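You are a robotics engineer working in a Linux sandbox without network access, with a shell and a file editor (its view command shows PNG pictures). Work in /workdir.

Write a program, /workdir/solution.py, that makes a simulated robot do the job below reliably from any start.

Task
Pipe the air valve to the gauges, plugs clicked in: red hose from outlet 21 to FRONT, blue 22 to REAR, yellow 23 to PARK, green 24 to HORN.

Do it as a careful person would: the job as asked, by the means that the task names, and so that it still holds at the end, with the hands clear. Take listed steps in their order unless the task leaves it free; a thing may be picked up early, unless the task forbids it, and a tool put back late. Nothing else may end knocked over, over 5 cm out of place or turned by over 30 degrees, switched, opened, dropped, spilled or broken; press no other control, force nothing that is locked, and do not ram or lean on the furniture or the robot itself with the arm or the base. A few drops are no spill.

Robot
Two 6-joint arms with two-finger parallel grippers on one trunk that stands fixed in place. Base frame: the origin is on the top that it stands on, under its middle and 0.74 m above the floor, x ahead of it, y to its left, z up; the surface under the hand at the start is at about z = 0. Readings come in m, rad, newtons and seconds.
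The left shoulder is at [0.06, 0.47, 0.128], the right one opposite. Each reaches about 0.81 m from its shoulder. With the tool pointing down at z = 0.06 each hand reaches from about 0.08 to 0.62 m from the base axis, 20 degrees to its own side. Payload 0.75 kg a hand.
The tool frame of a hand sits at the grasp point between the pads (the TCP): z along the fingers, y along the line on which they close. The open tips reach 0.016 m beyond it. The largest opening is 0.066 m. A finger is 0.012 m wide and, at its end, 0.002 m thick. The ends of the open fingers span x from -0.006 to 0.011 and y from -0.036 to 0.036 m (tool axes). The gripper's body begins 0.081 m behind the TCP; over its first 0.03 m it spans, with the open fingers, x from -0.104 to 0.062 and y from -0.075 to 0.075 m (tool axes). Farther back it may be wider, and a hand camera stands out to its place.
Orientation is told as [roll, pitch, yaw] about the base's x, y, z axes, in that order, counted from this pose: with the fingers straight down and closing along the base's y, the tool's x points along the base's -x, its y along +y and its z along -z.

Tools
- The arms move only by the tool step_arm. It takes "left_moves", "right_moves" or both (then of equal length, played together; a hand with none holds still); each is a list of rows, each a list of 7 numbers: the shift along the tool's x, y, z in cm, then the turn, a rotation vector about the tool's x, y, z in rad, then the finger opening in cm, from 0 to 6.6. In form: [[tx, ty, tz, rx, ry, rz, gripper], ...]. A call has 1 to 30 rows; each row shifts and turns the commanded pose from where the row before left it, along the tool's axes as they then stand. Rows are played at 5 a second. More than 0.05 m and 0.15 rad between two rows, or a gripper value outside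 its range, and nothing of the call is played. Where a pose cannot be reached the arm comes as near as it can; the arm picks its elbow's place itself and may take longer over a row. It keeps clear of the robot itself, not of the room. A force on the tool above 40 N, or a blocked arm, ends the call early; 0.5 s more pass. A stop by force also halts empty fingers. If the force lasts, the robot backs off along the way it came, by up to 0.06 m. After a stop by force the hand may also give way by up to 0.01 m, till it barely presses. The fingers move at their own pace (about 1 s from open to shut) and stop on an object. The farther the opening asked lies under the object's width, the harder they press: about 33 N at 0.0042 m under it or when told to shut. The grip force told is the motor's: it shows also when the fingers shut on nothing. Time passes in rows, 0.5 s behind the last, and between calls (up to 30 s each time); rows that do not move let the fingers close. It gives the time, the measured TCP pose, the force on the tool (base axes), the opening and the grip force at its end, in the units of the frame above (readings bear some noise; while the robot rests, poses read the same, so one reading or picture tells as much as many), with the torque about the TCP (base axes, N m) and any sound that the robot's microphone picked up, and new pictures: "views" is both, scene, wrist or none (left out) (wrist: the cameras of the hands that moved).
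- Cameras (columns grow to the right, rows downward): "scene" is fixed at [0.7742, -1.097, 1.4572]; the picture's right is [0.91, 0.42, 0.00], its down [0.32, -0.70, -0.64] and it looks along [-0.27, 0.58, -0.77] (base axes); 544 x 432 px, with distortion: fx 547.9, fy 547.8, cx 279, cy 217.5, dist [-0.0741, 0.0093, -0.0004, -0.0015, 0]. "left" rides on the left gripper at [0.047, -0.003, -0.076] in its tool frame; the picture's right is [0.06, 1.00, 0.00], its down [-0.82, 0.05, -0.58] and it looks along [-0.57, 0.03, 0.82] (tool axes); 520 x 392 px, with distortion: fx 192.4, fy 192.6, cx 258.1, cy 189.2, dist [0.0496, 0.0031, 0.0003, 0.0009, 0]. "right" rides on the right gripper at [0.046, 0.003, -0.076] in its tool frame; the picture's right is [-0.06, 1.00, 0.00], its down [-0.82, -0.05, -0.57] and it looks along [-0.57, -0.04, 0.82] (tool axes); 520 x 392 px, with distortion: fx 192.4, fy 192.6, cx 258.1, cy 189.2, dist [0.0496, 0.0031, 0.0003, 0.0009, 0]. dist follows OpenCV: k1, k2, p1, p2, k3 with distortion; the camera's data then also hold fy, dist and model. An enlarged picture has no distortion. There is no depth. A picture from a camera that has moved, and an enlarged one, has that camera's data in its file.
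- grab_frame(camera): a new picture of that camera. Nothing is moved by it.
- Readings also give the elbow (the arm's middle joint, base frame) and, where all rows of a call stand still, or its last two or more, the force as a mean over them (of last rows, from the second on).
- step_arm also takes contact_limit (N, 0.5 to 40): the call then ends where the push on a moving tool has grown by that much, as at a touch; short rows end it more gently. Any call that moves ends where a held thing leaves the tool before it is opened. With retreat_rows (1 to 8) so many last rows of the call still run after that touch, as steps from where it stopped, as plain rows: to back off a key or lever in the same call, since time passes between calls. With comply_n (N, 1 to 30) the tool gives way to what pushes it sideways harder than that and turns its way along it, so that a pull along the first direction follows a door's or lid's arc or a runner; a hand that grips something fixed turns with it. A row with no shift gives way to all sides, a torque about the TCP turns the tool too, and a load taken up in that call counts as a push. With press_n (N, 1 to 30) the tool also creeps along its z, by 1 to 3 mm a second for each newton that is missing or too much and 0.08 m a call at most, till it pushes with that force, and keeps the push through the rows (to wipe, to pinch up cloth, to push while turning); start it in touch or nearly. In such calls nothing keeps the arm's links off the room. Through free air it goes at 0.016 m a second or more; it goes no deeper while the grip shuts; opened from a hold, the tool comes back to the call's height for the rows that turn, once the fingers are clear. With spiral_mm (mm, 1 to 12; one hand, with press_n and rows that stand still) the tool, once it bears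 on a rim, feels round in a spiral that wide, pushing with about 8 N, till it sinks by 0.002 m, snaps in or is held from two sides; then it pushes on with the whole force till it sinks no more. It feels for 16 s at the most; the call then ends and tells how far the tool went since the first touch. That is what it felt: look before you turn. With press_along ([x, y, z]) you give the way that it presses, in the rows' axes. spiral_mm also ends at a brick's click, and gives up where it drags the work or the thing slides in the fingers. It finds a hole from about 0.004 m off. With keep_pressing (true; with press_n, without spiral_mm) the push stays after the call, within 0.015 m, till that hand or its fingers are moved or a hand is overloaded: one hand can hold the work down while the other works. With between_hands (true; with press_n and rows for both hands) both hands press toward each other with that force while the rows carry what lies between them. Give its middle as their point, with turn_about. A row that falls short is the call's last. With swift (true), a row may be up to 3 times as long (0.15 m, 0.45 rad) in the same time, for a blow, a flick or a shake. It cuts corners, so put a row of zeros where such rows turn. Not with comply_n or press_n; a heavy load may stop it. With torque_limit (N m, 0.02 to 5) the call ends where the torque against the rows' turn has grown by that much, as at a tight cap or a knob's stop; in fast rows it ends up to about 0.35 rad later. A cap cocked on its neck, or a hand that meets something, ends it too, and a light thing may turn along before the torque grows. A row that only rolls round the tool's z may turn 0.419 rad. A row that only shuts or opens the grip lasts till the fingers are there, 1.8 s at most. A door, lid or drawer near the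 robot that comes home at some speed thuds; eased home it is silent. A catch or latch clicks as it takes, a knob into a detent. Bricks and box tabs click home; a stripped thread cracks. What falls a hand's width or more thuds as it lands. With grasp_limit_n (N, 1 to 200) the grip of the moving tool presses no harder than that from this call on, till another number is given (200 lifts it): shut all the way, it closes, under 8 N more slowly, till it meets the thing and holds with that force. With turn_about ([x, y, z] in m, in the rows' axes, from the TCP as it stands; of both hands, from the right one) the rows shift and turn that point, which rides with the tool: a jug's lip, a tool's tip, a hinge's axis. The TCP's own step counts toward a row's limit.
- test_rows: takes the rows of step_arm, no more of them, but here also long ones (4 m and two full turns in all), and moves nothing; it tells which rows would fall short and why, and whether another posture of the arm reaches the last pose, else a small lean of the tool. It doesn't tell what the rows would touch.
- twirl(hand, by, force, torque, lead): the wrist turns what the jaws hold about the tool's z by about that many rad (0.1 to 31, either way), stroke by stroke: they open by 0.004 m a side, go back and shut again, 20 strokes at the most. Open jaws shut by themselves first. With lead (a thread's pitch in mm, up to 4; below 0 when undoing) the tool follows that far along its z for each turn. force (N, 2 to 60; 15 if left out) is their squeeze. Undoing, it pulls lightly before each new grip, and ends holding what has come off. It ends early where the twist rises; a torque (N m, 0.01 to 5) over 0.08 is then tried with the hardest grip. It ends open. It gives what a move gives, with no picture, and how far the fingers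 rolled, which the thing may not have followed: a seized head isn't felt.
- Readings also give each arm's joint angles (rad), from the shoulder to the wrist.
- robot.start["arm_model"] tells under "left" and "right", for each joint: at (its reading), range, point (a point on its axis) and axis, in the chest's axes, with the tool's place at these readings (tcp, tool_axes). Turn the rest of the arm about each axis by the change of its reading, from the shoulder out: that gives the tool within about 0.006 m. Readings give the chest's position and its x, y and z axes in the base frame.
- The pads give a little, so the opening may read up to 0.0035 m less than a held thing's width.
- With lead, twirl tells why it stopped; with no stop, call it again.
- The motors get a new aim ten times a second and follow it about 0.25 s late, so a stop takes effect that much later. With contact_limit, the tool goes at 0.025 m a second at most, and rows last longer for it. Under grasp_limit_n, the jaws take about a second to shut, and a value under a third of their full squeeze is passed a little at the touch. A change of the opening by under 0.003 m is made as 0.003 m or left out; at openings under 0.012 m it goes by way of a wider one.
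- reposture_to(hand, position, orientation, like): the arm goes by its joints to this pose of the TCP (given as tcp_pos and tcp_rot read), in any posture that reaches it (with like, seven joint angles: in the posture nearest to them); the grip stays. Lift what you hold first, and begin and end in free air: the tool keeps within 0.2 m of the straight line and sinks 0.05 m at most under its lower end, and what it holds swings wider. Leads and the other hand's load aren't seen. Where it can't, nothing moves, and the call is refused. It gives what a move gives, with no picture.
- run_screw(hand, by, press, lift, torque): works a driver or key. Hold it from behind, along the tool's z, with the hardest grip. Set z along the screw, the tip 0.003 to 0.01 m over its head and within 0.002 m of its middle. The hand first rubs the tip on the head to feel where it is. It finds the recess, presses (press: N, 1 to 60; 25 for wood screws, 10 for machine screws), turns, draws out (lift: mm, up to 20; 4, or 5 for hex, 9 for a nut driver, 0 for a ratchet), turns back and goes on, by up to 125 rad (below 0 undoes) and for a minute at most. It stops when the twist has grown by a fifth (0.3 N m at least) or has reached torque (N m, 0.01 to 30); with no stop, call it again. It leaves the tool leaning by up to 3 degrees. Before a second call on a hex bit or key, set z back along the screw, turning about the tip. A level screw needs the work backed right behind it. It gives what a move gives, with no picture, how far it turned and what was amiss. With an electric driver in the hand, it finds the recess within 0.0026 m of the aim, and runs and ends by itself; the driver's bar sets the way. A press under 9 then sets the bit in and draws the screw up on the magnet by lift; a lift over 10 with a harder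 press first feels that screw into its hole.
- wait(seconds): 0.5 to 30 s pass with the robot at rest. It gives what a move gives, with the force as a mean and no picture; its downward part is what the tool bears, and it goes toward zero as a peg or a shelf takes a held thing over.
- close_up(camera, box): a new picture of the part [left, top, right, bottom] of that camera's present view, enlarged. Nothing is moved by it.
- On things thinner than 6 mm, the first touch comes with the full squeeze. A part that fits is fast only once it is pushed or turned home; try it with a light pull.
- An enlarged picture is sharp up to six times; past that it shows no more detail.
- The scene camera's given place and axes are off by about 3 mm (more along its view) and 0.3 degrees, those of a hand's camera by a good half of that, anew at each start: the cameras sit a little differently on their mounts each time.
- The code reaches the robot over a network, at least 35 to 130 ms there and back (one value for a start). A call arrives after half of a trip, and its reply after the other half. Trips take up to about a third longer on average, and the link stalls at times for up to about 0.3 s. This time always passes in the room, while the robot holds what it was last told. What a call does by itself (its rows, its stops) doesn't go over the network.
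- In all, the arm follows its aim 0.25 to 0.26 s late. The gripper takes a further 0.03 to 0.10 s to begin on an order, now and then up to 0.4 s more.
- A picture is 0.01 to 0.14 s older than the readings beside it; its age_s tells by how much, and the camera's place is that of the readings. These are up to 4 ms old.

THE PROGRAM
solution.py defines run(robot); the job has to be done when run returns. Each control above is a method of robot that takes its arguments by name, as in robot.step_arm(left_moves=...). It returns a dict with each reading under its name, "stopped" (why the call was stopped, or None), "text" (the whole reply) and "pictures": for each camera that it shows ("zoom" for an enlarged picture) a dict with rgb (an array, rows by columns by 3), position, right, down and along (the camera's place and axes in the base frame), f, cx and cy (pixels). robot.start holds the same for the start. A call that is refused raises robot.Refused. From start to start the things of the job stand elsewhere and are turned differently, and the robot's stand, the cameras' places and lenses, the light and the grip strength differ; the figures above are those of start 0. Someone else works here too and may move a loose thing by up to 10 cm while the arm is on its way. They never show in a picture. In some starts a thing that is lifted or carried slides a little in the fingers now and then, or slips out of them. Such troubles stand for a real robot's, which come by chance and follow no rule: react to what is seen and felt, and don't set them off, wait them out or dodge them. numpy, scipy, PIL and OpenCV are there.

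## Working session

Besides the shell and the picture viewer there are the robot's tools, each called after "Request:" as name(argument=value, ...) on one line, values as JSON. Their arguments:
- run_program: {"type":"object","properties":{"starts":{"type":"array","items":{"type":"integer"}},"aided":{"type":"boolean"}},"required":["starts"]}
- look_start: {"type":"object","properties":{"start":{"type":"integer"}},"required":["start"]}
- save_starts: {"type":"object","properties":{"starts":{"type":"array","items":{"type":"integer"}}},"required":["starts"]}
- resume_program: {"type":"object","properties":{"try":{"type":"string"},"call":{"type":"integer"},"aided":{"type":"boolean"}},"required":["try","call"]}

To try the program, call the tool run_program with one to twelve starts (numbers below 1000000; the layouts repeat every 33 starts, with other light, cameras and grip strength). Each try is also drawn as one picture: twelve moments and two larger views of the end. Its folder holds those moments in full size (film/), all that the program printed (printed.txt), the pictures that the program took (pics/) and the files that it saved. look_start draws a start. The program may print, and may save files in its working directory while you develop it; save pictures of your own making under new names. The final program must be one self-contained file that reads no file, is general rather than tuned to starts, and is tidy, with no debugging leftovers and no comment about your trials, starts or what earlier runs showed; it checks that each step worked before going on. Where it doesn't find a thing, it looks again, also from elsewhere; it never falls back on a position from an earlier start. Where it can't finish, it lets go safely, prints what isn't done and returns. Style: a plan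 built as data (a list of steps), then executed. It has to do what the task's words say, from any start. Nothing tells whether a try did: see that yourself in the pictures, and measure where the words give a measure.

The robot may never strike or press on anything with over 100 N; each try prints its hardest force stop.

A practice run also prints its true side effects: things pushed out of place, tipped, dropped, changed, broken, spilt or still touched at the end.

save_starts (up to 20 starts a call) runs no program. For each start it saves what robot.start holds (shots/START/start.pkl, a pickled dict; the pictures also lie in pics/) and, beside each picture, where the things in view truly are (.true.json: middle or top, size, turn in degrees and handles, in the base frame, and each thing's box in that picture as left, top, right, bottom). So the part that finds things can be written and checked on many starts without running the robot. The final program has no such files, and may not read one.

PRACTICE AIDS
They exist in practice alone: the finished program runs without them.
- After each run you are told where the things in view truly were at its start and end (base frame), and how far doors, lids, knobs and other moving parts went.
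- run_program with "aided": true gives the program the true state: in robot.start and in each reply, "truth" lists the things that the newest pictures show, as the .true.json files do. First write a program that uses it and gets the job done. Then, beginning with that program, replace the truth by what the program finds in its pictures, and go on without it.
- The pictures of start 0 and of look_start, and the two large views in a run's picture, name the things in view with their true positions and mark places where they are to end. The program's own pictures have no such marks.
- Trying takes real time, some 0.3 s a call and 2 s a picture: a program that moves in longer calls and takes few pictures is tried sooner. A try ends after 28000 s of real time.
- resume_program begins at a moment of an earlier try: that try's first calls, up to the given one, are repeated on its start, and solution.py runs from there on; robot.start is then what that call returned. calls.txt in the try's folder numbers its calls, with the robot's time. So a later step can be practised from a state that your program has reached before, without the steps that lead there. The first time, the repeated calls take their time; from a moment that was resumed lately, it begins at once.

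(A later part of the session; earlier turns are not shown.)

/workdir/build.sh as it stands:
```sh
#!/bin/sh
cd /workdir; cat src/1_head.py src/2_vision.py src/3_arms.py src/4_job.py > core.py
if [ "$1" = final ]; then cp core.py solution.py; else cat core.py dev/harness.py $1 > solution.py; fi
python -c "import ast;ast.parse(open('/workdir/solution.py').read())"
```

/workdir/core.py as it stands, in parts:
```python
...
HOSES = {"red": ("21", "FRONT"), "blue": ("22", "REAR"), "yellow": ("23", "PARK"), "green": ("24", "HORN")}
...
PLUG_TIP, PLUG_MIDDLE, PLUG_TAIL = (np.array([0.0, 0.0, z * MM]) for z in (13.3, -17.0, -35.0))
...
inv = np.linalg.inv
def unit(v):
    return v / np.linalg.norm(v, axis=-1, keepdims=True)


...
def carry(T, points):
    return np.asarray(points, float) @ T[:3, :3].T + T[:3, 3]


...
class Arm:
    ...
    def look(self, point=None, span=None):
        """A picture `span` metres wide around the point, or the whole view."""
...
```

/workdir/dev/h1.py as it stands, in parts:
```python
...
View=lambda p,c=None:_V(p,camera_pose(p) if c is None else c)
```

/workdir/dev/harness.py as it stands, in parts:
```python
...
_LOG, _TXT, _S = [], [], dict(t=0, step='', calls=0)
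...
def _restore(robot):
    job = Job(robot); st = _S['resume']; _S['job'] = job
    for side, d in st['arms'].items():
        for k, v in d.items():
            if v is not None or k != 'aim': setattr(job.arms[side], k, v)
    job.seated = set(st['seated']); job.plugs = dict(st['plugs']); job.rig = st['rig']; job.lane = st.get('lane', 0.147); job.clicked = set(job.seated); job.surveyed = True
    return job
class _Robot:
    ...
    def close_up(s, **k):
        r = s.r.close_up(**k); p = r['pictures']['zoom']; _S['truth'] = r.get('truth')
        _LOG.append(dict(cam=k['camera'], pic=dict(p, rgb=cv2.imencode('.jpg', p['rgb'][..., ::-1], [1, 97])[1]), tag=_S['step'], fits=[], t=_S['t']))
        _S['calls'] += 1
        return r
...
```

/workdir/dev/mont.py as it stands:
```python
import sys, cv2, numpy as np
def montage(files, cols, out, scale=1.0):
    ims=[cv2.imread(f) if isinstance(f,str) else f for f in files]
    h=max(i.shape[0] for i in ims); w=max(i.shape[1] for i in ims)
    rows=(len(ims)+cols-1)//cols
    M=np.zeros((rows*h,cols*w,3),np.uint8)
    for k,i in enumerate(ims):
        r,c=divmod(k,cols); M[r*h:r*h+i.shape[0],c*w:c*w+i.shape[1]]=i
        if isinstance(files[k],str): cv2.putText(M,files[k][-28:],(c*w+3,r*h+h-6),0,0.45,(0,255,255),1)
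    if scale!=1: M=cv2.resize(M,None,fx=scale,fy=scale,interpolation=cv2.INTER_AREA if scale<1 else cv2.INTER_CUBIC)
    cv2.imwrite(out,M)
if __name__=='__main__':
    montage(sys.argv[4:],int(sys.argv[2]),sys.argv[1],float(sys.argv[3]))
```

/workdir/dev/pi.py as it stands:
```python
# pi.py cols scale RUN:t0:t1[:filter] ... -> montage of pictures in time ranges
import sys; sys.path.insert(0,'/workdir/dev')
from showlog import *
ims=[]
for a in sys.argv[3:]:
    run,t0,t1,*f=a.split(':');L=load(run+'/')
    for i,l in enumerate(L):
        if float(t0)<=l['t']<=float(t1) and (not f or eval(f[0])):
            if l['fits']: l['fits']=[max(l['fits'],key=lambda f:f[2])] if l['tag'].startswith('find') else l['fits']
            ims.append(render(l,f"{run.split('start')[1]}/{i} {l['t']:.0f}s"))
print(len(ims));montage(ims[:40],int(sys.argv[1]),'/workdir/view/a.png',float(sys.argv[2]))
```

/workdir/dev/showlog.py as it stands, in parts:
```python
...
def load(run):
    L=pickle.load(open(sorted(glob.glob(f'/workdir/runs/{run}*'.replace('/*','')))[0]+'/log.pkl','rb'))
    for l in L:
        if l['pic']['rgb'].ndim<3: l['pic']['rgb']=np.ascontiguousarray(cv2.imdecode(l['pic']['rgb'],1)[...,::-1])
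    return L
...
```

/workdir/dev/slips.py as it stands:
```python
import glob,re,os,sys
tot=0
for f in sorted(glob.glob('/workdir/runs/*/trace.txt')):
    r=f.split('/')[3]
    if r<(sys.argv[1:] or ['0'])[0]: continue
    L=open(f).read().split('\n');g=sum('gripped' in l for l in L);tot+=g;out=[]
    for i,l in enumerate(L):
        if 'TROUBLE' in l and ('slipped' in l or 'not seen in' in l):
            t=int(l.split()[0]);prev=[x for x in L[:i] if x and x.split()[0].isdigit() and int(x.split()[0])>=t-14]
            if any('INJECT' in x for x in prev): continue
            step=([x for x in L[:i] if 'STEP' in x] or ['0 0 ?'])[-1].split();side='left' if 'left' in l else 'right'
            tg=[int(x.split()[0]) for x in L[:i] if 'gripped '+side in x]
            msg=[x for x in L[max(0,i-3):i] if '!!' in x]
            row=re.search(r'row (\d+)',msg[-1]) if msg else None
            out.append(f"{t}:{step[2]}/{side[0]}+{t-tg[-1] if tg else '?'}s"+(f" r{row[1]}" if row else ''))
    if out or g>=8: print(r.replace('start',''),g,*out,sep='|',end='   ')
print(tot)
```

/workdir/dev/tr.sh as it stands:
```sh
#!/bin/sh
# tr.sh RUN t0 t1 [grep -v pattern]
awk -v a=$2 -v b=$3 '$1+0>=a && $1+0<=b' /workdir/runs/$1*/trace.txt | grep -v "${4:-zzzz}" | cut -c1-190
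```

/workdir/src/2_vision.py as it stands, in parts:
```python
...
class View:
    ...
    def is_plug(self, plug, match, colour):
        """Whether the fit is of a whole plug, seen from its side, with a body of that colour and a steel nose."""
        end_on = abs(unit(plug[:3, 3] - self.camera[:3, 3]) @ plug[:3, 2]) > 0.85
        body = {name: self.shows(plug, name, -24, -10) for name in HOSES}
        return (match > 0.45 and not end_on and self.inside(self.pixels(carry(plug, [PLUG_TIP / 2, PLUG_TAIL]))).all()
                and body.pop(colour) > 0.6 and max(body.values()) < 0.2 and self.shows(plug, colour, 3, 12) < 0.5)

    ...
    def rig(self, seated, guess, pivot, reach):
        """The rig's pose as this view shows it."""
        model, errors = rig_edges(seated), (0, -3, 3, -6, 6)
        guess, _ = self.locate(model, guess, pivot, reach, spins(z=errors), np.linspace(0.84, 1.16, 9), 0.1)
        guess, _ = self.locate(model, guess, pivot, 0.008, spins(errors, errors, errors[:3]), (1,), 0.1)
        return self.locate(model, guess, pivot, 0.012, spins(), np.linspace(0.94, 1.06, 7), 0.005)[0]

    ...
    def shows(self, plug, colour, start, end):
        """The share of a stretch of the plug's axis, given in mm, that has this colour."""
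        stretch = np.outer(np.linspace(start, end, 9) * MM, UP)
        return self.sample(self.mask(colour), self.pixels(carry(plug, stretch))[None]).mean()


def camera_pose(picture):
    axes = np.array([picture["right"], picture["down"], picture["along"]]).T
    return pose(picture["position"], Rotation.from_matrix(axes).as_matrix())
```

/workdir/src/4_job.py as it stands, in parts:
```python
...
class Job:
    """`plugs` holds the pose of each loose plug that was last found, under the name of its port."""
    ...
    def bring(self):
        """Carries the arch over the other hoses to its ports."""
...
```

View /workdir/view/a.png

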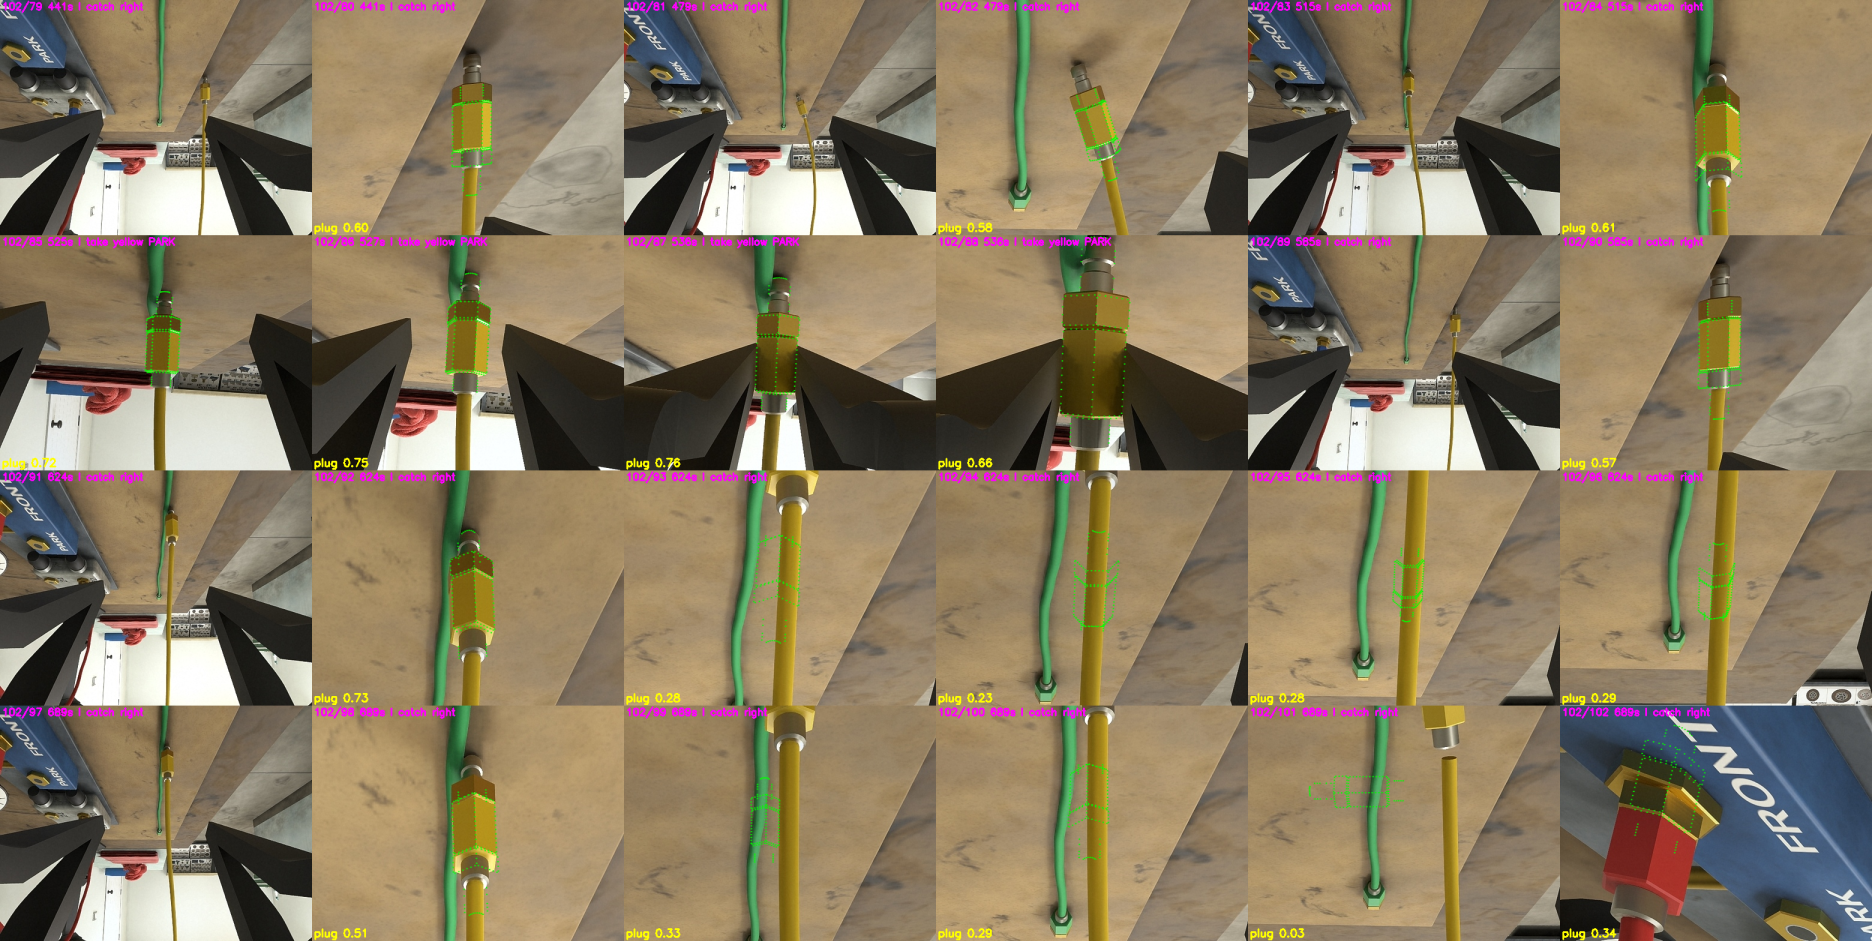

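```bash
cd /workdir/dev && cat > d10.py <<'EOF'
from h1 import *
from showlog import load
L=load('045_start102/')
for i in (80,82,84,90,92,98,104):
    l=L[i];v=View(l['pic'])
    for f in l['fits']:
        T=f[1];place=carry(l['fits'][0][4],PLUG_MIDDLE)
        print(i,f'q {f[2]:.2f}',carry(T,PLUG_MIDDLE).round(3),T[:3,2],'endon',round(abs(unit(T[:3,3]-v.camera[:3,3])@T[:3,2]),2),{n[0]:round(float(v.shows(T,n,-24,-10)),2) for n in HOSES},'nose',round(v.shows(T,'yellow',3,12),2),'tail/nose',round(v.shows(T,'yellow',-44,-37),2),round(v.shows(T,'yellow',10,17),2),'d',round(np.linalg.norm(carry(T,PLUG_MIDDLE)-place),3),v.is_plug(T,f[2],'yellow'))
EOF
python d10.py; cd ..; dev/tr.sh 045_start102 515 546; dev/tr.sh 045_start102 363 403 moved; python dev/slips.py 040 | tail -40
```

```text
80 q 0.76 [ 0.5  -0.06  0.03] [-0.11  0.41 -0.9 ] endon 0.12 {'r': 0.0, 'b': 0.0, 'y': 1.0, 'g': 0.0} nose 0.0 tail/nose 1.0 0.0 d 0.025 True
80 q 0.77 [ 0.5  -0.06  0.03] [-0.1   0.39 -0.91] endon 0.14 {'r': 0.0, 'b': 0.0, 'y': 1.0, 'g': 0.0} nose 0.0 tail/nose 1.0 0.0 d 0.025 True
80 q 0.60 [ 0.5  -0.06  0.03] [ 0.13 -0.46  0.88] endon 0.05 {'r': 0.0, 'b': 0.0, 'y': 1.0, 'g': 0.0} nose 1.0 tail/nose 0.0 1.0 d 0.023 False
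82 q 0.81 [ 0.46 -0.07  0.04] [-0.38  0.42 -0.82] endon 0.03 {'r': 0.0, 'b': 0.0, 'y': 1.0, 'g': 0.0} nose 0.0 tail/nose 1.0 0.0 d 0.007 True
82 q 0.81 [ 0.46 -0.07  0.04] [-0.38  0.42 -0.82] endon 0.03 {'r': 0.0, 'b': 0.0, 'y': 1.0, 'g': 0.0} nose 0.0 tail/nose 1.0 0.0 d 0.007 True
82 q 0.58 [ 0.46 -0.07  0.04] [ 0.38 -0.46  0.81] endon 0.17 {'r': 0.0, 'b': 0.0, 'y': 1.0, 'g': 0.0} nose 1.0 tail/nose 0.0 1.0 d 0.003 False
84 q 0.74 [0.42 0.01 0.04] [-0.05  0.   -1.  ] endon 0.58 {'r': 0.0, 'b': 0.0, 'y': 1.0, 'g': 0.0} nose 0.33 tail/nose 1.0 0.0 d 0.009 True
84 q 0.74 [0.42 0.01 0.04] [-0.05  0.   -1.  ] endon 0.58 {'r': 0.0, 'b': 0.0, 'y': 1.0, 'g': 0.0} nose 0.33 tail/nose 1.0 0.0 d 0.009 True
84 q 0.61 [0.42 0.01 0.04] [ 0.05 -0.05  1.  ] endon 0.45 {'r': 0.0, 'b': 0.0, 'y': 1.0, 'g': 0.0} nose 1.0 tail/nose 0.22 1.0 d 0.008 False
90 q 0.74 [ 0.5  -0.04  0.03] [-0.13  0.47 -0.87] endon 0.08 {'r': 0.0, 'b': 0.0, 'y': 1.0, 'g': 0.0} nose 0.0 tail/nose 1.0 0.0 d 0.015 True
90 q 0.73 [ 0.5  -0.04  0.03] [-0.13  0.46 -0.88] endon 0.09 {'r': 0.0, 'b': 0.0, 'y': 1.0, 'g': 0.0} nose 0.0 tail/nose 1.0 0.0 d 0.014 True
90 q 0.57 [ 0.5  -0.04  0.03] [ 0.13 -0.45  0.88] endon 0.01 {'r': 0.0, 'b': 0.0, 'y': 1.0, 'g': 0.0} nose 1.0 tail/nose 0.0 1.0 d 0.013 False
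92 q 0.44 [0.43 0.07 0.04] [-0.01  0.    1.  ] endon 0.59 {'r': 0.0, 'b': 0.0, 'y': 1.0, 'g': 0.0} nose 1.0 tail/nose 0.78 1.0 d 0.009 False
92 q 0.38 [0.42 0.08 0.06] [ 0.04 -0.06  1.  ] endon 0.52 {'r': 0.0, 'b': 0.0, 'y': 0.89, 'g': 0.0} nose 1.0 tail/nose 0.56 1.0 d 0.021 False
92 q 0.73 [0.43 0.07 0.04] [-0.05  0.04 -1.  ] endon 0.64 {'r': 0.0, 'b': 0.0, 'y': 0.89, 'g': 0.0} nose 0.56 tail/nose 1.0 0.0 d 0.01 False
98 q 0.69 [0.42 0.07 0.05] [-0.06  0.06 -1.  ] endon 0.63 {'r': 0.0, 'b': 0.0, 'y': 0.89, 'g': 0.0} nose 0.44 tail/nose 1.0 0.0 d 0.014 True
98 q 0.69 [0.42 0.07 0.05] [-0.06  0.07 -1.  ] endon 0.63 {'r': 0.0, 'b': 0.0, 'y': 0.89, 'g': 0.0} nose 0.44 tail/nose 1.0 0.0 d 0.014 True
98 q 0.51 [0.42 0.07 0.04] [ 0.06 -0.05  1.  ] endon 0.54 {'r': 0.0, 'b': 0.0, 'y': 1.0, 'g': 0.0} nose 1.0 tail/nose 0.44 1.0 d 0.009 False
104 q 0.74 [ 0.49 -0.01  0.04] [-0.21  0.7  -0.68] endon 0.21 {'r': 0.0, 'b': 0.0, 'y': 1.0, 'g': 0.0} nose 0.0 tail/nose 1.0 0.0 d 0.005 True
104 q 0.72 [ 0.49 -0.01  0.04] [-0.21  0.69 -0.7 ] endon 0.18 {'r': 0.0, 'b': 0.0, 'y': 1.0, 'g': 0.0} nose 0.0 tail/nose 1.0 0.0 d 0.007 True
104 q 0.48 [ 0.49 -0.01  0.04] [ 0.21 -0.69  0.7 ] endon 0.29 {'r': 0.0, 'b': 0.0, 'y': 1.0, 'g': 0.0} nose 1.0 tail/nose 0.0 1.0 d 0.006 False
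515     moved left [0.4 1.1 6. ]
515     pic 84 plug q 0.74 d [ 0.7 -3.6  8.5] rot [  14.7 -176.5   -0.8]
515     pic 84 plug q 0.74 d [ 0. -0. -0.] rot [ 0. -0.  0.]
515     pic 84 plug q 0.61 d [-0.1  0.9 -0.6] rot [ 2.5  0.2 -0. ]
515 STEP take yellow PARK call 209
525     moved left [-2.9  1.   1.8]
525     pic 85 plug q 0.72 d [2.6 0.6 0.1] rot [ 2.4  0.4 -0.1]
527     moved left [-3.2  0.8  2.6]
527     pic 86 plug q 0.75 d [-1.3 -1.  -0.7] rot [-1.5 -0.3  0.1]
531   settled [-0.8 -1.   0.8] 0.3
535   settled [-0.3  0.6 -1. ] 0.4
536     pic 87 plug q 0.76 d [-1.6 -1.1  0.8] rot [ 10.7   4.1 -31.1]
536     pic 88 plug q 0.66 d [0.1 0.1 0. ] rot [-0.2 -0.   0.3]
536   held [17.3 -1.7 19.4] 64.6 off [-1.7  2.1  2.2] w 0.0132
536   gripped left z 0.0527 F [-0.2  0.5  0.3]
541     moved right [1.4 0.2 5.2]
541     moved left [ 1.  -0.3 -3.6]
541 STEP pick_up yellow ['23', 'PARK'] call 219
541 STEP bring  call 219
546 TROUBLE the plug slipped out of the left hand
546 STEP retreat  call 220
363   found {'23': (array([ 103.8, -319.4,  -38.3]), array([-0. , -1. ,  0.1])), 'PARK': (array([111. , 227.8, -34.4]), array([-0.,  1., -0.]))}
363 STEP take yellow 23 call 160
366     pic 71 plug q 0.60 d [ 7.7 19.7  9. ] rot [ 0.6 -3.2  2.1]
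367     pic 72 plug q 0.70 d [-1.4  2.1 -1.2] rot [-0.5  0.   0.2]
375   settled [-0.2 -0.5 -1. ] 0.4
379     pic 73 plug q 0.68 d [-0.6  0.   1.4] rot [-2.2 -3.  -0.6]
379     pic 74 plug q 0.61 d [-0.   0.   0.1] rot [ 0.3 -0.  -0. ]
379   held [17.3  0.6 20.7] 53.9 off [ 0.3 -1.4  0. ] w 0.0154
379   gripped right z 0.032 F [1.9 1.9 8. ]
379 STEP take yellow PARK call 170
382     pic 75 plug q 0.67 d [ 1.2  2.7 -2.7] rot [ 5.6 -2.  -0.5]
384     pic 76 plug q 0.71 d [-0.6 -0.6 -0.5] rot [-0.9 -0.3 -0.2]
388   settled [ 0.7 -0.7 -0.5] 0.2
392     pic 77 plug q 0.67 d [-1.4  1.6  0.7] rot [ 0.8 -0.1 -0.5]
392     pic 78 plug q 0.60 d [ 0.  -0.5  0.7] rot [-3.5  0.   0.1]
392   held [16.9 -1.6 22.7] 49.2 off [-1.7 -1.8 -1.4] w 0.0154
392   gripped left z 0.0268 F [ 2.4 -1.9  9.3]
398 STEP bring  call 180
403   !! call 181 stopped in row 21 (left hand): the held thing left the tool; the commanded pose is now the measured one ['heard: thud']
403 TROUBLE the plug slipped out of the left hand
403 STEP retreat  call 181
040_14|21|212:catch/r+3s r7   040_19|17   040_2|56|1683:shift/r+7s r10   040_24|16   040_27|10   040_7|16   042_10|13|1001:catch/r+3s r8|1087:catch/r+3s r6   042_19|16|99:enter/r+54s   042_27|16   042_4|14   043_10|1|59:shift/r+3s r7   044_10|7|156:take/l+4s r9   044_19|11|101:enter/r+56s   044_27|13   044_4|9   045_100|8   045_102|10|403:bring/l+11s r21|546:bring/l+10s   045_105|8   045_108|19|696:catch/r+4s r6   045_110|15|957:take/r+17s r6   045_111|14|68:take/l+4s r7|133:take/r+18s r7   045_114|8   045_115|9   329
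```

```bash
cd /workdir && cat dev/resume.py; cat dev/inj.py; sed -n 176,183p runs/045_start102/calls.txt | cut -c1-200
```

```text
# usage: resume.py RUN CALL [script.py]  -> builds solution.py for resume_program
import sys,pickle,glob,base64,subprocess
run,call=sys.argv[1],int(sys.argv[2])
S=pickle.load(open(glob.glob(f'/workdir/runs/{run}*')[0]+'/state.pkl','rb'))
st=dict(S[max(k for k in S if k!='pictures' and k<=call)],pictures=S['pictures'])
print(st['step'],st['seated'])
body=open(sys.argv[3]).read() if len(sys.argv)>3 else ''
open('/tmp/extra.py','w').write(f"import base64\n_S['resume']=_pk.loads(base64.b64decode({base64.b64encode(pickle.dumps(st))!r}))\n_S['calls']={call}\n"+body)
subprocess.run(['/workdir/build.sh','/tmp/extra.py'])

# ---- fault injection (dev only)
_INJ = {}
def _shot(job, tag):
    R = job.robot; keep = _S['step']; _S['step'] = tag
    sc = R.start['pictures']['scene']; c = carry(inv(camera_pose(sc)), job.rig[:3, 3] + [0.10, 0, 0.05]); c = c[:2] / c[2] * sc['f'] + [sc['cx'], sc['cy']]
    x, y = np.clip(c - [150, 119], 0, [544 - 300, 432 - 238])
    R.close_up(camera='scene', box=[int(x), int(y), int(x) + 300, int(y) + 238])
    _p('TRUTH', tag, 'pic', len(_LOG) - 1, [carry(inv(job.rig), t['centre']) * 1000 for t in _S.get('truth') or [] if t['name'] == _S['colour'] + ' hose plug'])
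    _S['step'] = keep
def _drop(job, arm):
    _p('INJECT', arm.side); print('inject', arm.side, end=': '); held, arm.held = arm.held, None
    job.set_fingers(arm, 3.0); job.play({arm: [arm.aim] * 3}); _shot(job, 'dropped'); arm.held = held
    job.set_fingers(arm, 0)
_pick, _bring, _play, _approach, _bend = Job.pick_up, Job.bring, Job.play, Job.approach, bend
def _pick2(job, colour, names):
    _S['colour'] = colour
    if 'rng' not in _INJ: _INJ['rng'] = np.random.default_rng(int(abs(job.robot.start['left_tcp_pos'][0]) * 1e5) + _SEED)
    if colour not in _INJ and len(names) == 2:
        r = _INJ['rng']; _INJ[colour] = True
        _INJ['now'] = (r.choice(['bend', 'bring', 'bring', 'approach']), r.choice(['left', 'right']), r.uniform(0.15, 1), r.choice(['left', 'right']))
    _pick(job, colour, names)
def _play2(job, paths):
    now = _INJ.get('now'); N = len(next(iter(paths.values())))
    if now and len(job.holding()) == 2 and len(paths) == 2 and all(len(a.route) == dict(bend=11, bring=14).get(now[0]) for a in paths):
        _INJ['now'] = None; n = max(1, int(now[2] * N)); _p(now[0], 'row', n, 'of', N); print(now[0], n, N, end=' ')
        _play(job, {a: p[:n] for a, p in paths.items()}); _drop(job, job.arms[now[1]])
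        paths = {a: p[n:] for a, p in paths.items()}
    _play(job, paths)
def _approach2(job, arm, name):
    _approach(job, arm, name); now = _INJ.get('now')
    if now and now[0] == 'approach' and arm.side == now[3]:
        _INJ['now'] = None; _drop(job, job.arms[now[1]])
_wrap(Job, 'spot', lambda r, job, *a: job.holding() and _shot(job, 'hung'))
_wrap(Job, 'lay_down', lambda r, job, *a: 'colour' in _S and _shot(job, 'laid'))
Job.pick_up, Job.play, Job.approach = _pick2, _play2, _approach2
_SEED = 0
_SEED = 1
def _cap(job, *a, **k):
    if _S["t"] > 1300: raise RuntimeError('time cap')
_wrap(Job, 'move', before=_cap)
176 391.0 s step_arm
177 392.5 s step_arm
178 392.6 s close_up
179 393.3 s close_up
180 398.3 s step_arm
181 402.9 s step_arm
182 407.3 s step_arm
183 408.8 s step_arm
```

```bash
cd /workdir && cat > dev/r1.py <<'EOF'
def _shot(job, tag):
    R = job.robot; _S['step'] = tag
    sc = R.start['pictures']['scene']; c = carry(inv(camera_pose(sc)), job.rig[:3, 3] + [0.04, 0, 0.12]); c = c[:2] / c[2] * sc['f'] + [sc['cx'], sc['cy']]
    x, y = np.clip(c - [100, 79], 0, [544 - 200, 432 - 158])
    R.close_up(camera='scene', box=[int(x), int(y), int(x) + 200, int(y) + 158])
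def _run(R):
    job = _restore(R); _play = Job.play
    def play(job, paths):
        N = len(next(iter(paths.values()))); print('rows', N)
        for k in [0] + list(range(9, N, 3)):
            n = 9 if k == 0 else 3
            try: _play(job, {a: p[k:k + n] for a, p in paths.items()})
            finally:
                a = job.arms['left']; _shot(job, f'row {k+n}'); a.look(); print(k + n, a.width, a.force, carry(inv(job.rig), a.at[:3, 3]) * 1000)
    Job.play = play
    job.bring()
EOF
python dev/resume.py 045_start102 180 dev/r1.py
```

```text
bring  {'21', '22', 'REAR', 'FRONT'}
```

Request:
resume_program(try="045_start102", call=180)

```text
start 102: the program ran to its end; ended at 405 s after 13 calls; force stops 0; side effects: air yellow hose a is still touched; picture: runs/046_start102/film.png
truly, at the start (base frame, m): red air hose middle [0.392, 0.069, 0.016]; red hose plug middle [0.383, -0.184, 0.019], turned -92.0 degrees; red hose plug middle [0.403, 0.322, 0.019], turned -91.0 degrees; blue air hose middle [0.472, 0.066, 0.016]; blue hose plug middle [0.463, -0.187, 0.019], turned -91.0 degrees; blue hose plug middle [0.483, 0.319, 0.019], turned -91.0 degrees; yellow air hose middle [0.35, 0.007, 0.016]; yellow hose plug middle [0.34, -0.247, 0.019], turned -92.0 degrees; yellow hose plug middle [0.36, 0.26, 0.019], turned -91.0 degrees; green air hose middle [0.429, 0.003, 0.016]; green hose plug middle [0.42, -0.25, 0.019], turned -92.0 degrees; green hose plug middle [0.44, 0.257, 0.019], turned -91.0 degrees; air valve test rig middle [0.246, 0.043, 0.058], turned 88.0 degrees; air valve job board middle [0.333, 0.039, 0.006], turned 88.0 degrees
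truly, at the end (base frame, m): red air hose middle [0.272, 0.003, 0.195]; red hose plug middle [0.27, -0.11, 0.07], turned 63.0 degrees; red hose plug middle [0.27, 0.115, 0.07], turned 69.0 degrees; blue air hose middle [0.269, 0.089, 0.189]; blue hose plug middle [0.272, -0.05, 0.071], turned 53.0 degrees; blue hose plug middle [0.275, 0.225, 0.07], turned 47.0 degrees; yellow air hose middle [0.291, -0.042, 0.219]; yellow hose plug middle [0.234, -0.166, 0.239], turned 87.0 degrees; yellow hose plug middle [0.335, 0.098, 0.031], turned 37.0 degrees; green air hose middle [0.429, 0.003, 0.016]; green hose plug middle [0.42, -0.25, 0.019], turned -91.0 degrees; green hose plug middle [0.435, 0.257, 0.019], turned -90.0 degrees; air valve test rig middle [0.244, 0.041, 0.058], turned 87.0 degrees; air valve job board middle [0.333, 0.039, 0.006], turned 88.0 degrees
rows 22
9 0.0154 [-1.7  0.6 -0.7] [103.6 121.6 207.6]
12 0.0154 [-2.2  2.  -1.8] [ 89.1  95.3 210.2]
15 0.0154 [-1.3  1.  -1.7] [ 82.7  73.5 195.5]
405s [row 15] the plug slipped out of the left hand
18 0.0 [-1.9  2.1 -0.3] [ 83.7  61.4 151.1]
EXC Trouble('the plug slipped out of the left hand')
seated 4 real 26
```

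```bash
cd /workdir && python dev/pi.py 4 0.9 "046_start102:0:999"
```

```text
9
```

View /workdir/view/a.png

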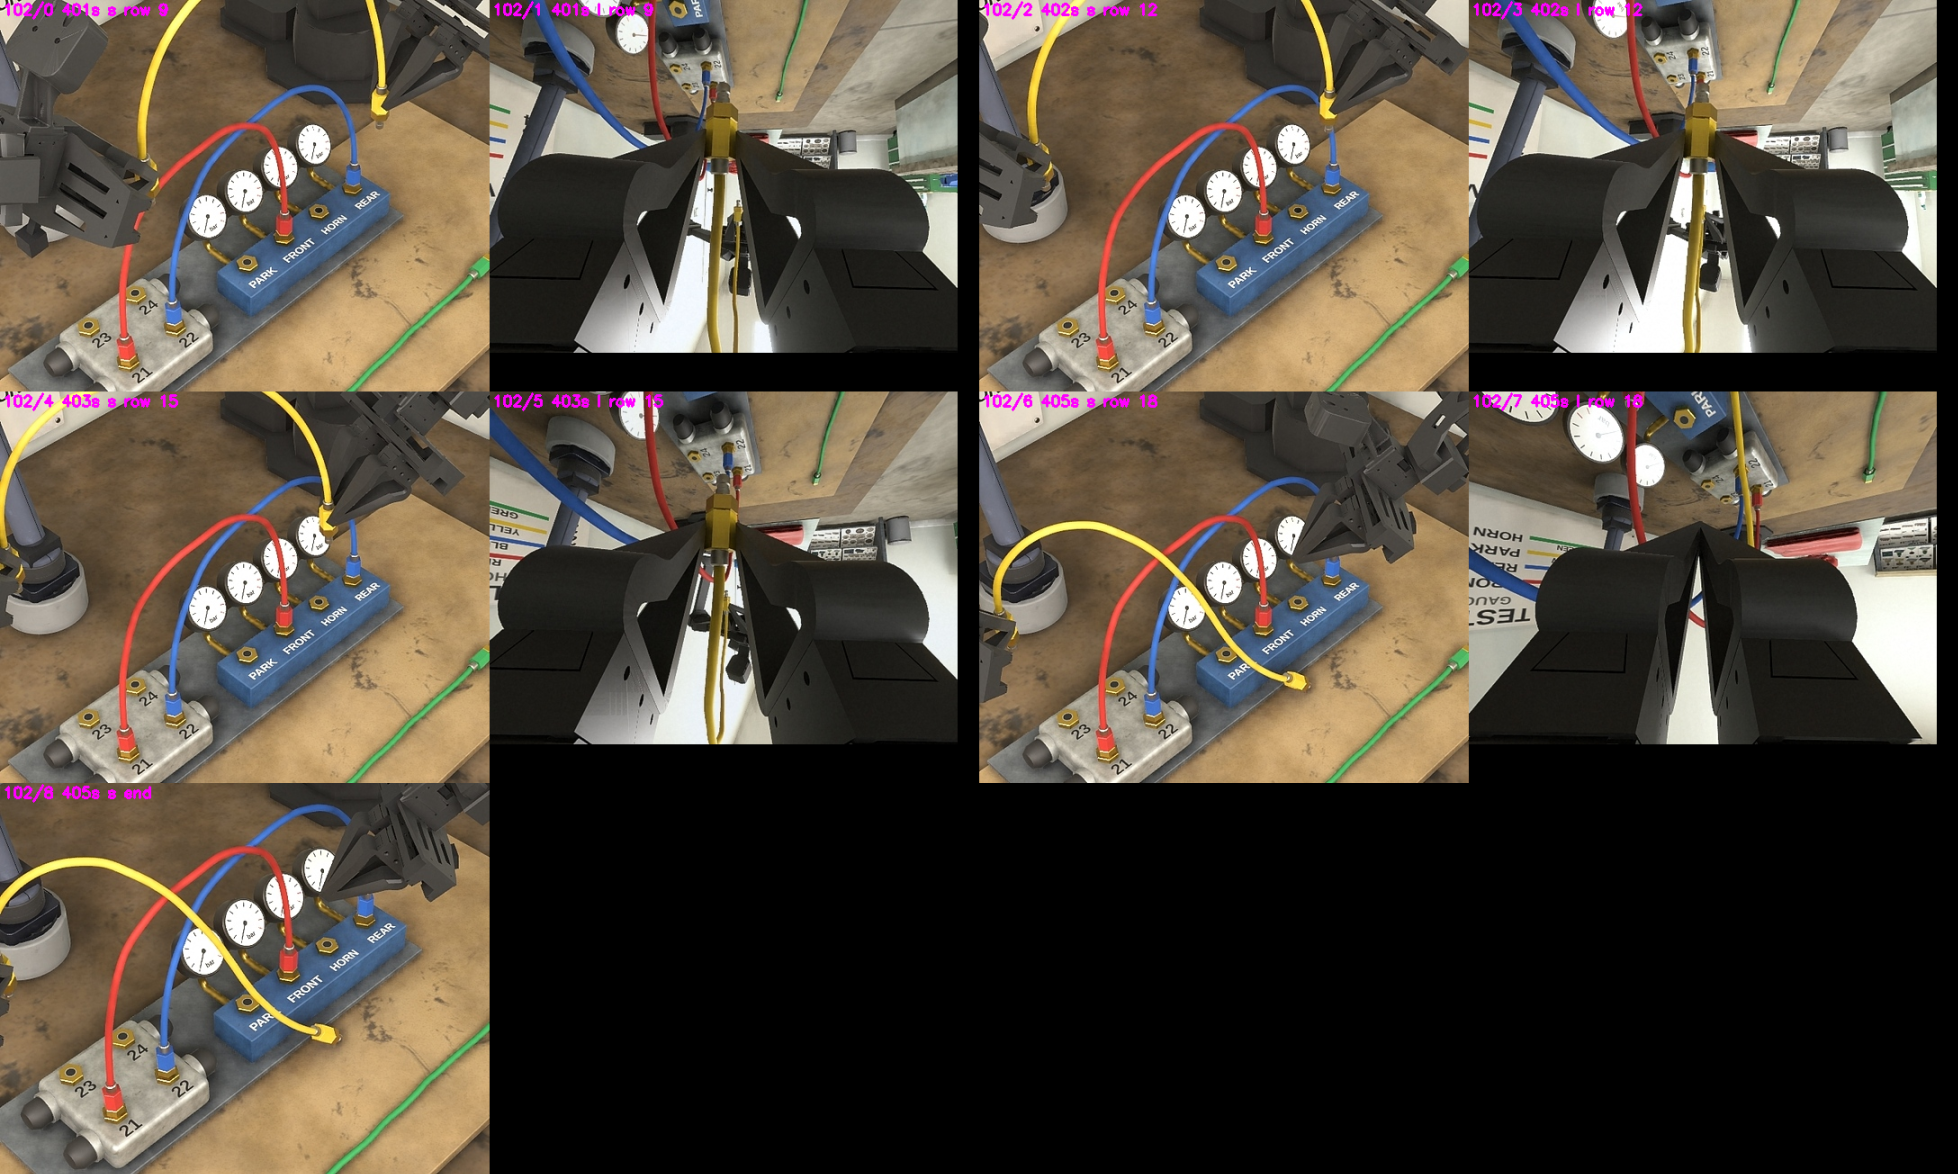

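```bash
cd /workdir && for r in runs/04[2-5]_*; do awk -v r=$(basename $r) '/STEP catch/{c=1} /STEP (find|bring|pick_up)/{c=0} /STEP take/{t=1} /  held /{if(t&&c)print r,$0; t=0}' $r/trace.txt; done | cut -c1-120; echo; for r in runs/045_*; do awk '/STEP take/{t=1} /  held /{if(t)print; t=0}' $r/trace.txt; done | sed -E 's/.*off \[ *([-0-9.]+) +([-0-9.]+) +([-0-9.]+) *\].*/\2/' | sort -n | awk '{a[NR]=$1}END{print NR,a[1],a[int(NR*.1)],a[int(NR*.5)],a[int(NR*.9)],a[NR-2],a[NR-1],a[NR]}'; dev/tr.sh 045_start102 760 930 "pic " | head -40
```

```text
042_start10 169   held [20.4 -0.1 21.8] 54.1 off [-0.5 -2.3 -3.1] w 0.0133 TRUE z 0.034 tilt 33
042_start19 201   held [21.3 -0.2 23.1] 52.1 off [ 0.2 -2.8 -4.8] w 0.0148 TRUE z 0.037 tilt 1
042_start4 363   held [12.5  1.2 19.1] 49.9 off [ 1.5 -1.4  4.4] w 0.0141 TRUE z 0.034 tilt 32
044_start10 226   held [11.3  0.6 22.7] 51.6 off [0.3 2.8 3.2] w 0.0139 TRUE z 0.034 tilt 32
044_start19 783   held [21.8  0.8 31.4] 53.4 off [  0.5   4.2 -10. ] w 0.0133 TRUE z 0.035 tilt 27
044_start19 839   held [22.7  0.6 33.4] 57.3 off [  0.8   7.8 -11. ] w 0.0133 TRUE z 0.034 tilt 32
044_start19 898   held [21.4  0.2 28. ] 54.4 off [ 0.7  2.3 -7.5] w 0.0152 TRUE z 0.035 tilt 30
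044_start27 240   held [16.7  0.2 27.6] 52.0 off [ 0.   3.5 -3.9] w 0.0151 TRUE z 0.035 tilt 28
044_start27 322   held [14.1  0.5 27.2] 52.3 off [ 0.1  4.9 -1.5] w 0.0151 TRUE z 0.034 tilt 32
044_start27 414   held [16.6  0.2 25.2] 52.1 off [ 0.1  1.7 -2.4] w 0.0133 TRUE z 0.029 tilt 21
044_start27 682   held [17.9 -0.7 24. ] 50.1 off [-0.8 -1.1 -2.9] w 0.0133 TRUE z 0.036 tilt 22
044_start27 1080   held [15.2 -0.6 24.1] 54.1 off [-0.9  2.6 -0.2] w 0.0133 TRUE z 0.036 tilt 23
044_start27 1150   held [18.  -0.5 27.5] 53.8 off [-0.6  3.6 -4.5] w 0.0133 TRUE z 0.036 tilt 23
044_start27 1212   held [17.8 -0.8 26.9] 52.9 off [-0.7  2.8 -4.2] w 0.0133 TRUE z 0.036 tilt 24
044_start4 306   held [18.2  1.2 24.4] 52.3 off [ 1.2  0.2 -3.1] w 0.0148 TRUE z 0.035 tilt 29
044_start4 653   held [17.   0.5 28.4] 50.7 off [ 0.5  3.2 -4.9] w 0.0133 TRUE z 0.036 tilt 20
044_start4 940   held [ 4.2  0.9 22.4] 56.4 off [ 1.   8.4 10.4] w 0.0141 TRUE z 0.03 tilt 51
044_start4 1114   held [17.2  1.  26.8] 56.0 off [ 1.3  4.7 -3. ] w 0.0133 TRUE z 0.032 tilt 42
045_start102 536   held [17.3 -1.7 19.4] 64.6 off [-1.7  2.1  2.2] w 0.0132
045_start108 805   held [19.7 -0.  19.4] 55.1 off [ 0.3 -3.3 -1. ] w 0.0132
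045_start110 664   held [13.9 -0.8 19.9] 61.1 off [-1.3  2.8  4.5] w 0.014

91 -4.4 -3.6 -1.9 2.1 3.3 4.9 6.3
760     moved left [0.4 1.4 4.9]
771     moved left [-0.7  0.3 -8.3]
778     moved right [1.1 7.9 4.9]
780     moved right [2.2 6.1 7.9]
783     moved right [-2.9  1.6 -3.2]
783 STEP pick_up yellow ['23', 'PARK'] call 269
783 STEP find yellow ['23', 'PARK'] call 269
785     moved right [ 1.5 -0.9 -6.4]
785     moved left [-0.   0.8 -4.7]
808     moved right [ 1.6  1.6 -1.1]
808     moved left [-0.2  0.8 -3. ]
816     moved right [ 3.2  4.1 -0.1]
816     moved left [-0.3  0.9 -2.6]
851     moved right [-2.8  0.6  2.6]
851     moved left [ 0.2  1.2 -3.9]
853     moved right [0.9 0.8 2.1]
853     moved left [-3.1  2.5 -0.7]
855     moved right [ 3.   5.4 -1. ]
855     moved left [-2.   2.3  0.8]
870     moved right [2.1 3.3 4.4]
870     moved left [ 2.9  0.5 -3.4]
878     moved right [-1.8 -1.1  1.4]
878     moved left [ 1.8  2.7 -3. ]
886     moved right [1.7 1.2 2.5]
886     moved left [-2.3  3.6 -0.8]
888     moved right [-0.1  3.2  7.1]
888     moved left [ 1.3  3.4 -4.7]
909     moved right [0.1 2.8 2.8]
909     moved left [-1.5  0.2  1.6]
909   found {'23': (array([279.8, -52.3, -65. ]), array([-0.1,  1. , -0.1]))}
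909 STEP take yellow 23 0.5235987755982988 call 306
915     moved right [0.8 0.7 0.9]
917     moved right [ -0.4   0.4 -14.8]
925   settled [ 0.6 -0.4  0.2] 0.1
928     moved right [-2.5  1.4 10.8]
929   held [16.   0.6 19.3] 59.0 off [0.4 0.3 2.6] w 0.0147
929   gripped right z 0.0089 F [-1.1 -1.7  3.3]
929 STEP shift right call 316
```

```bash
cd /workdir && python dev/pi.py 6 0.6 "045_start102:760:909"
```

```text
28
```

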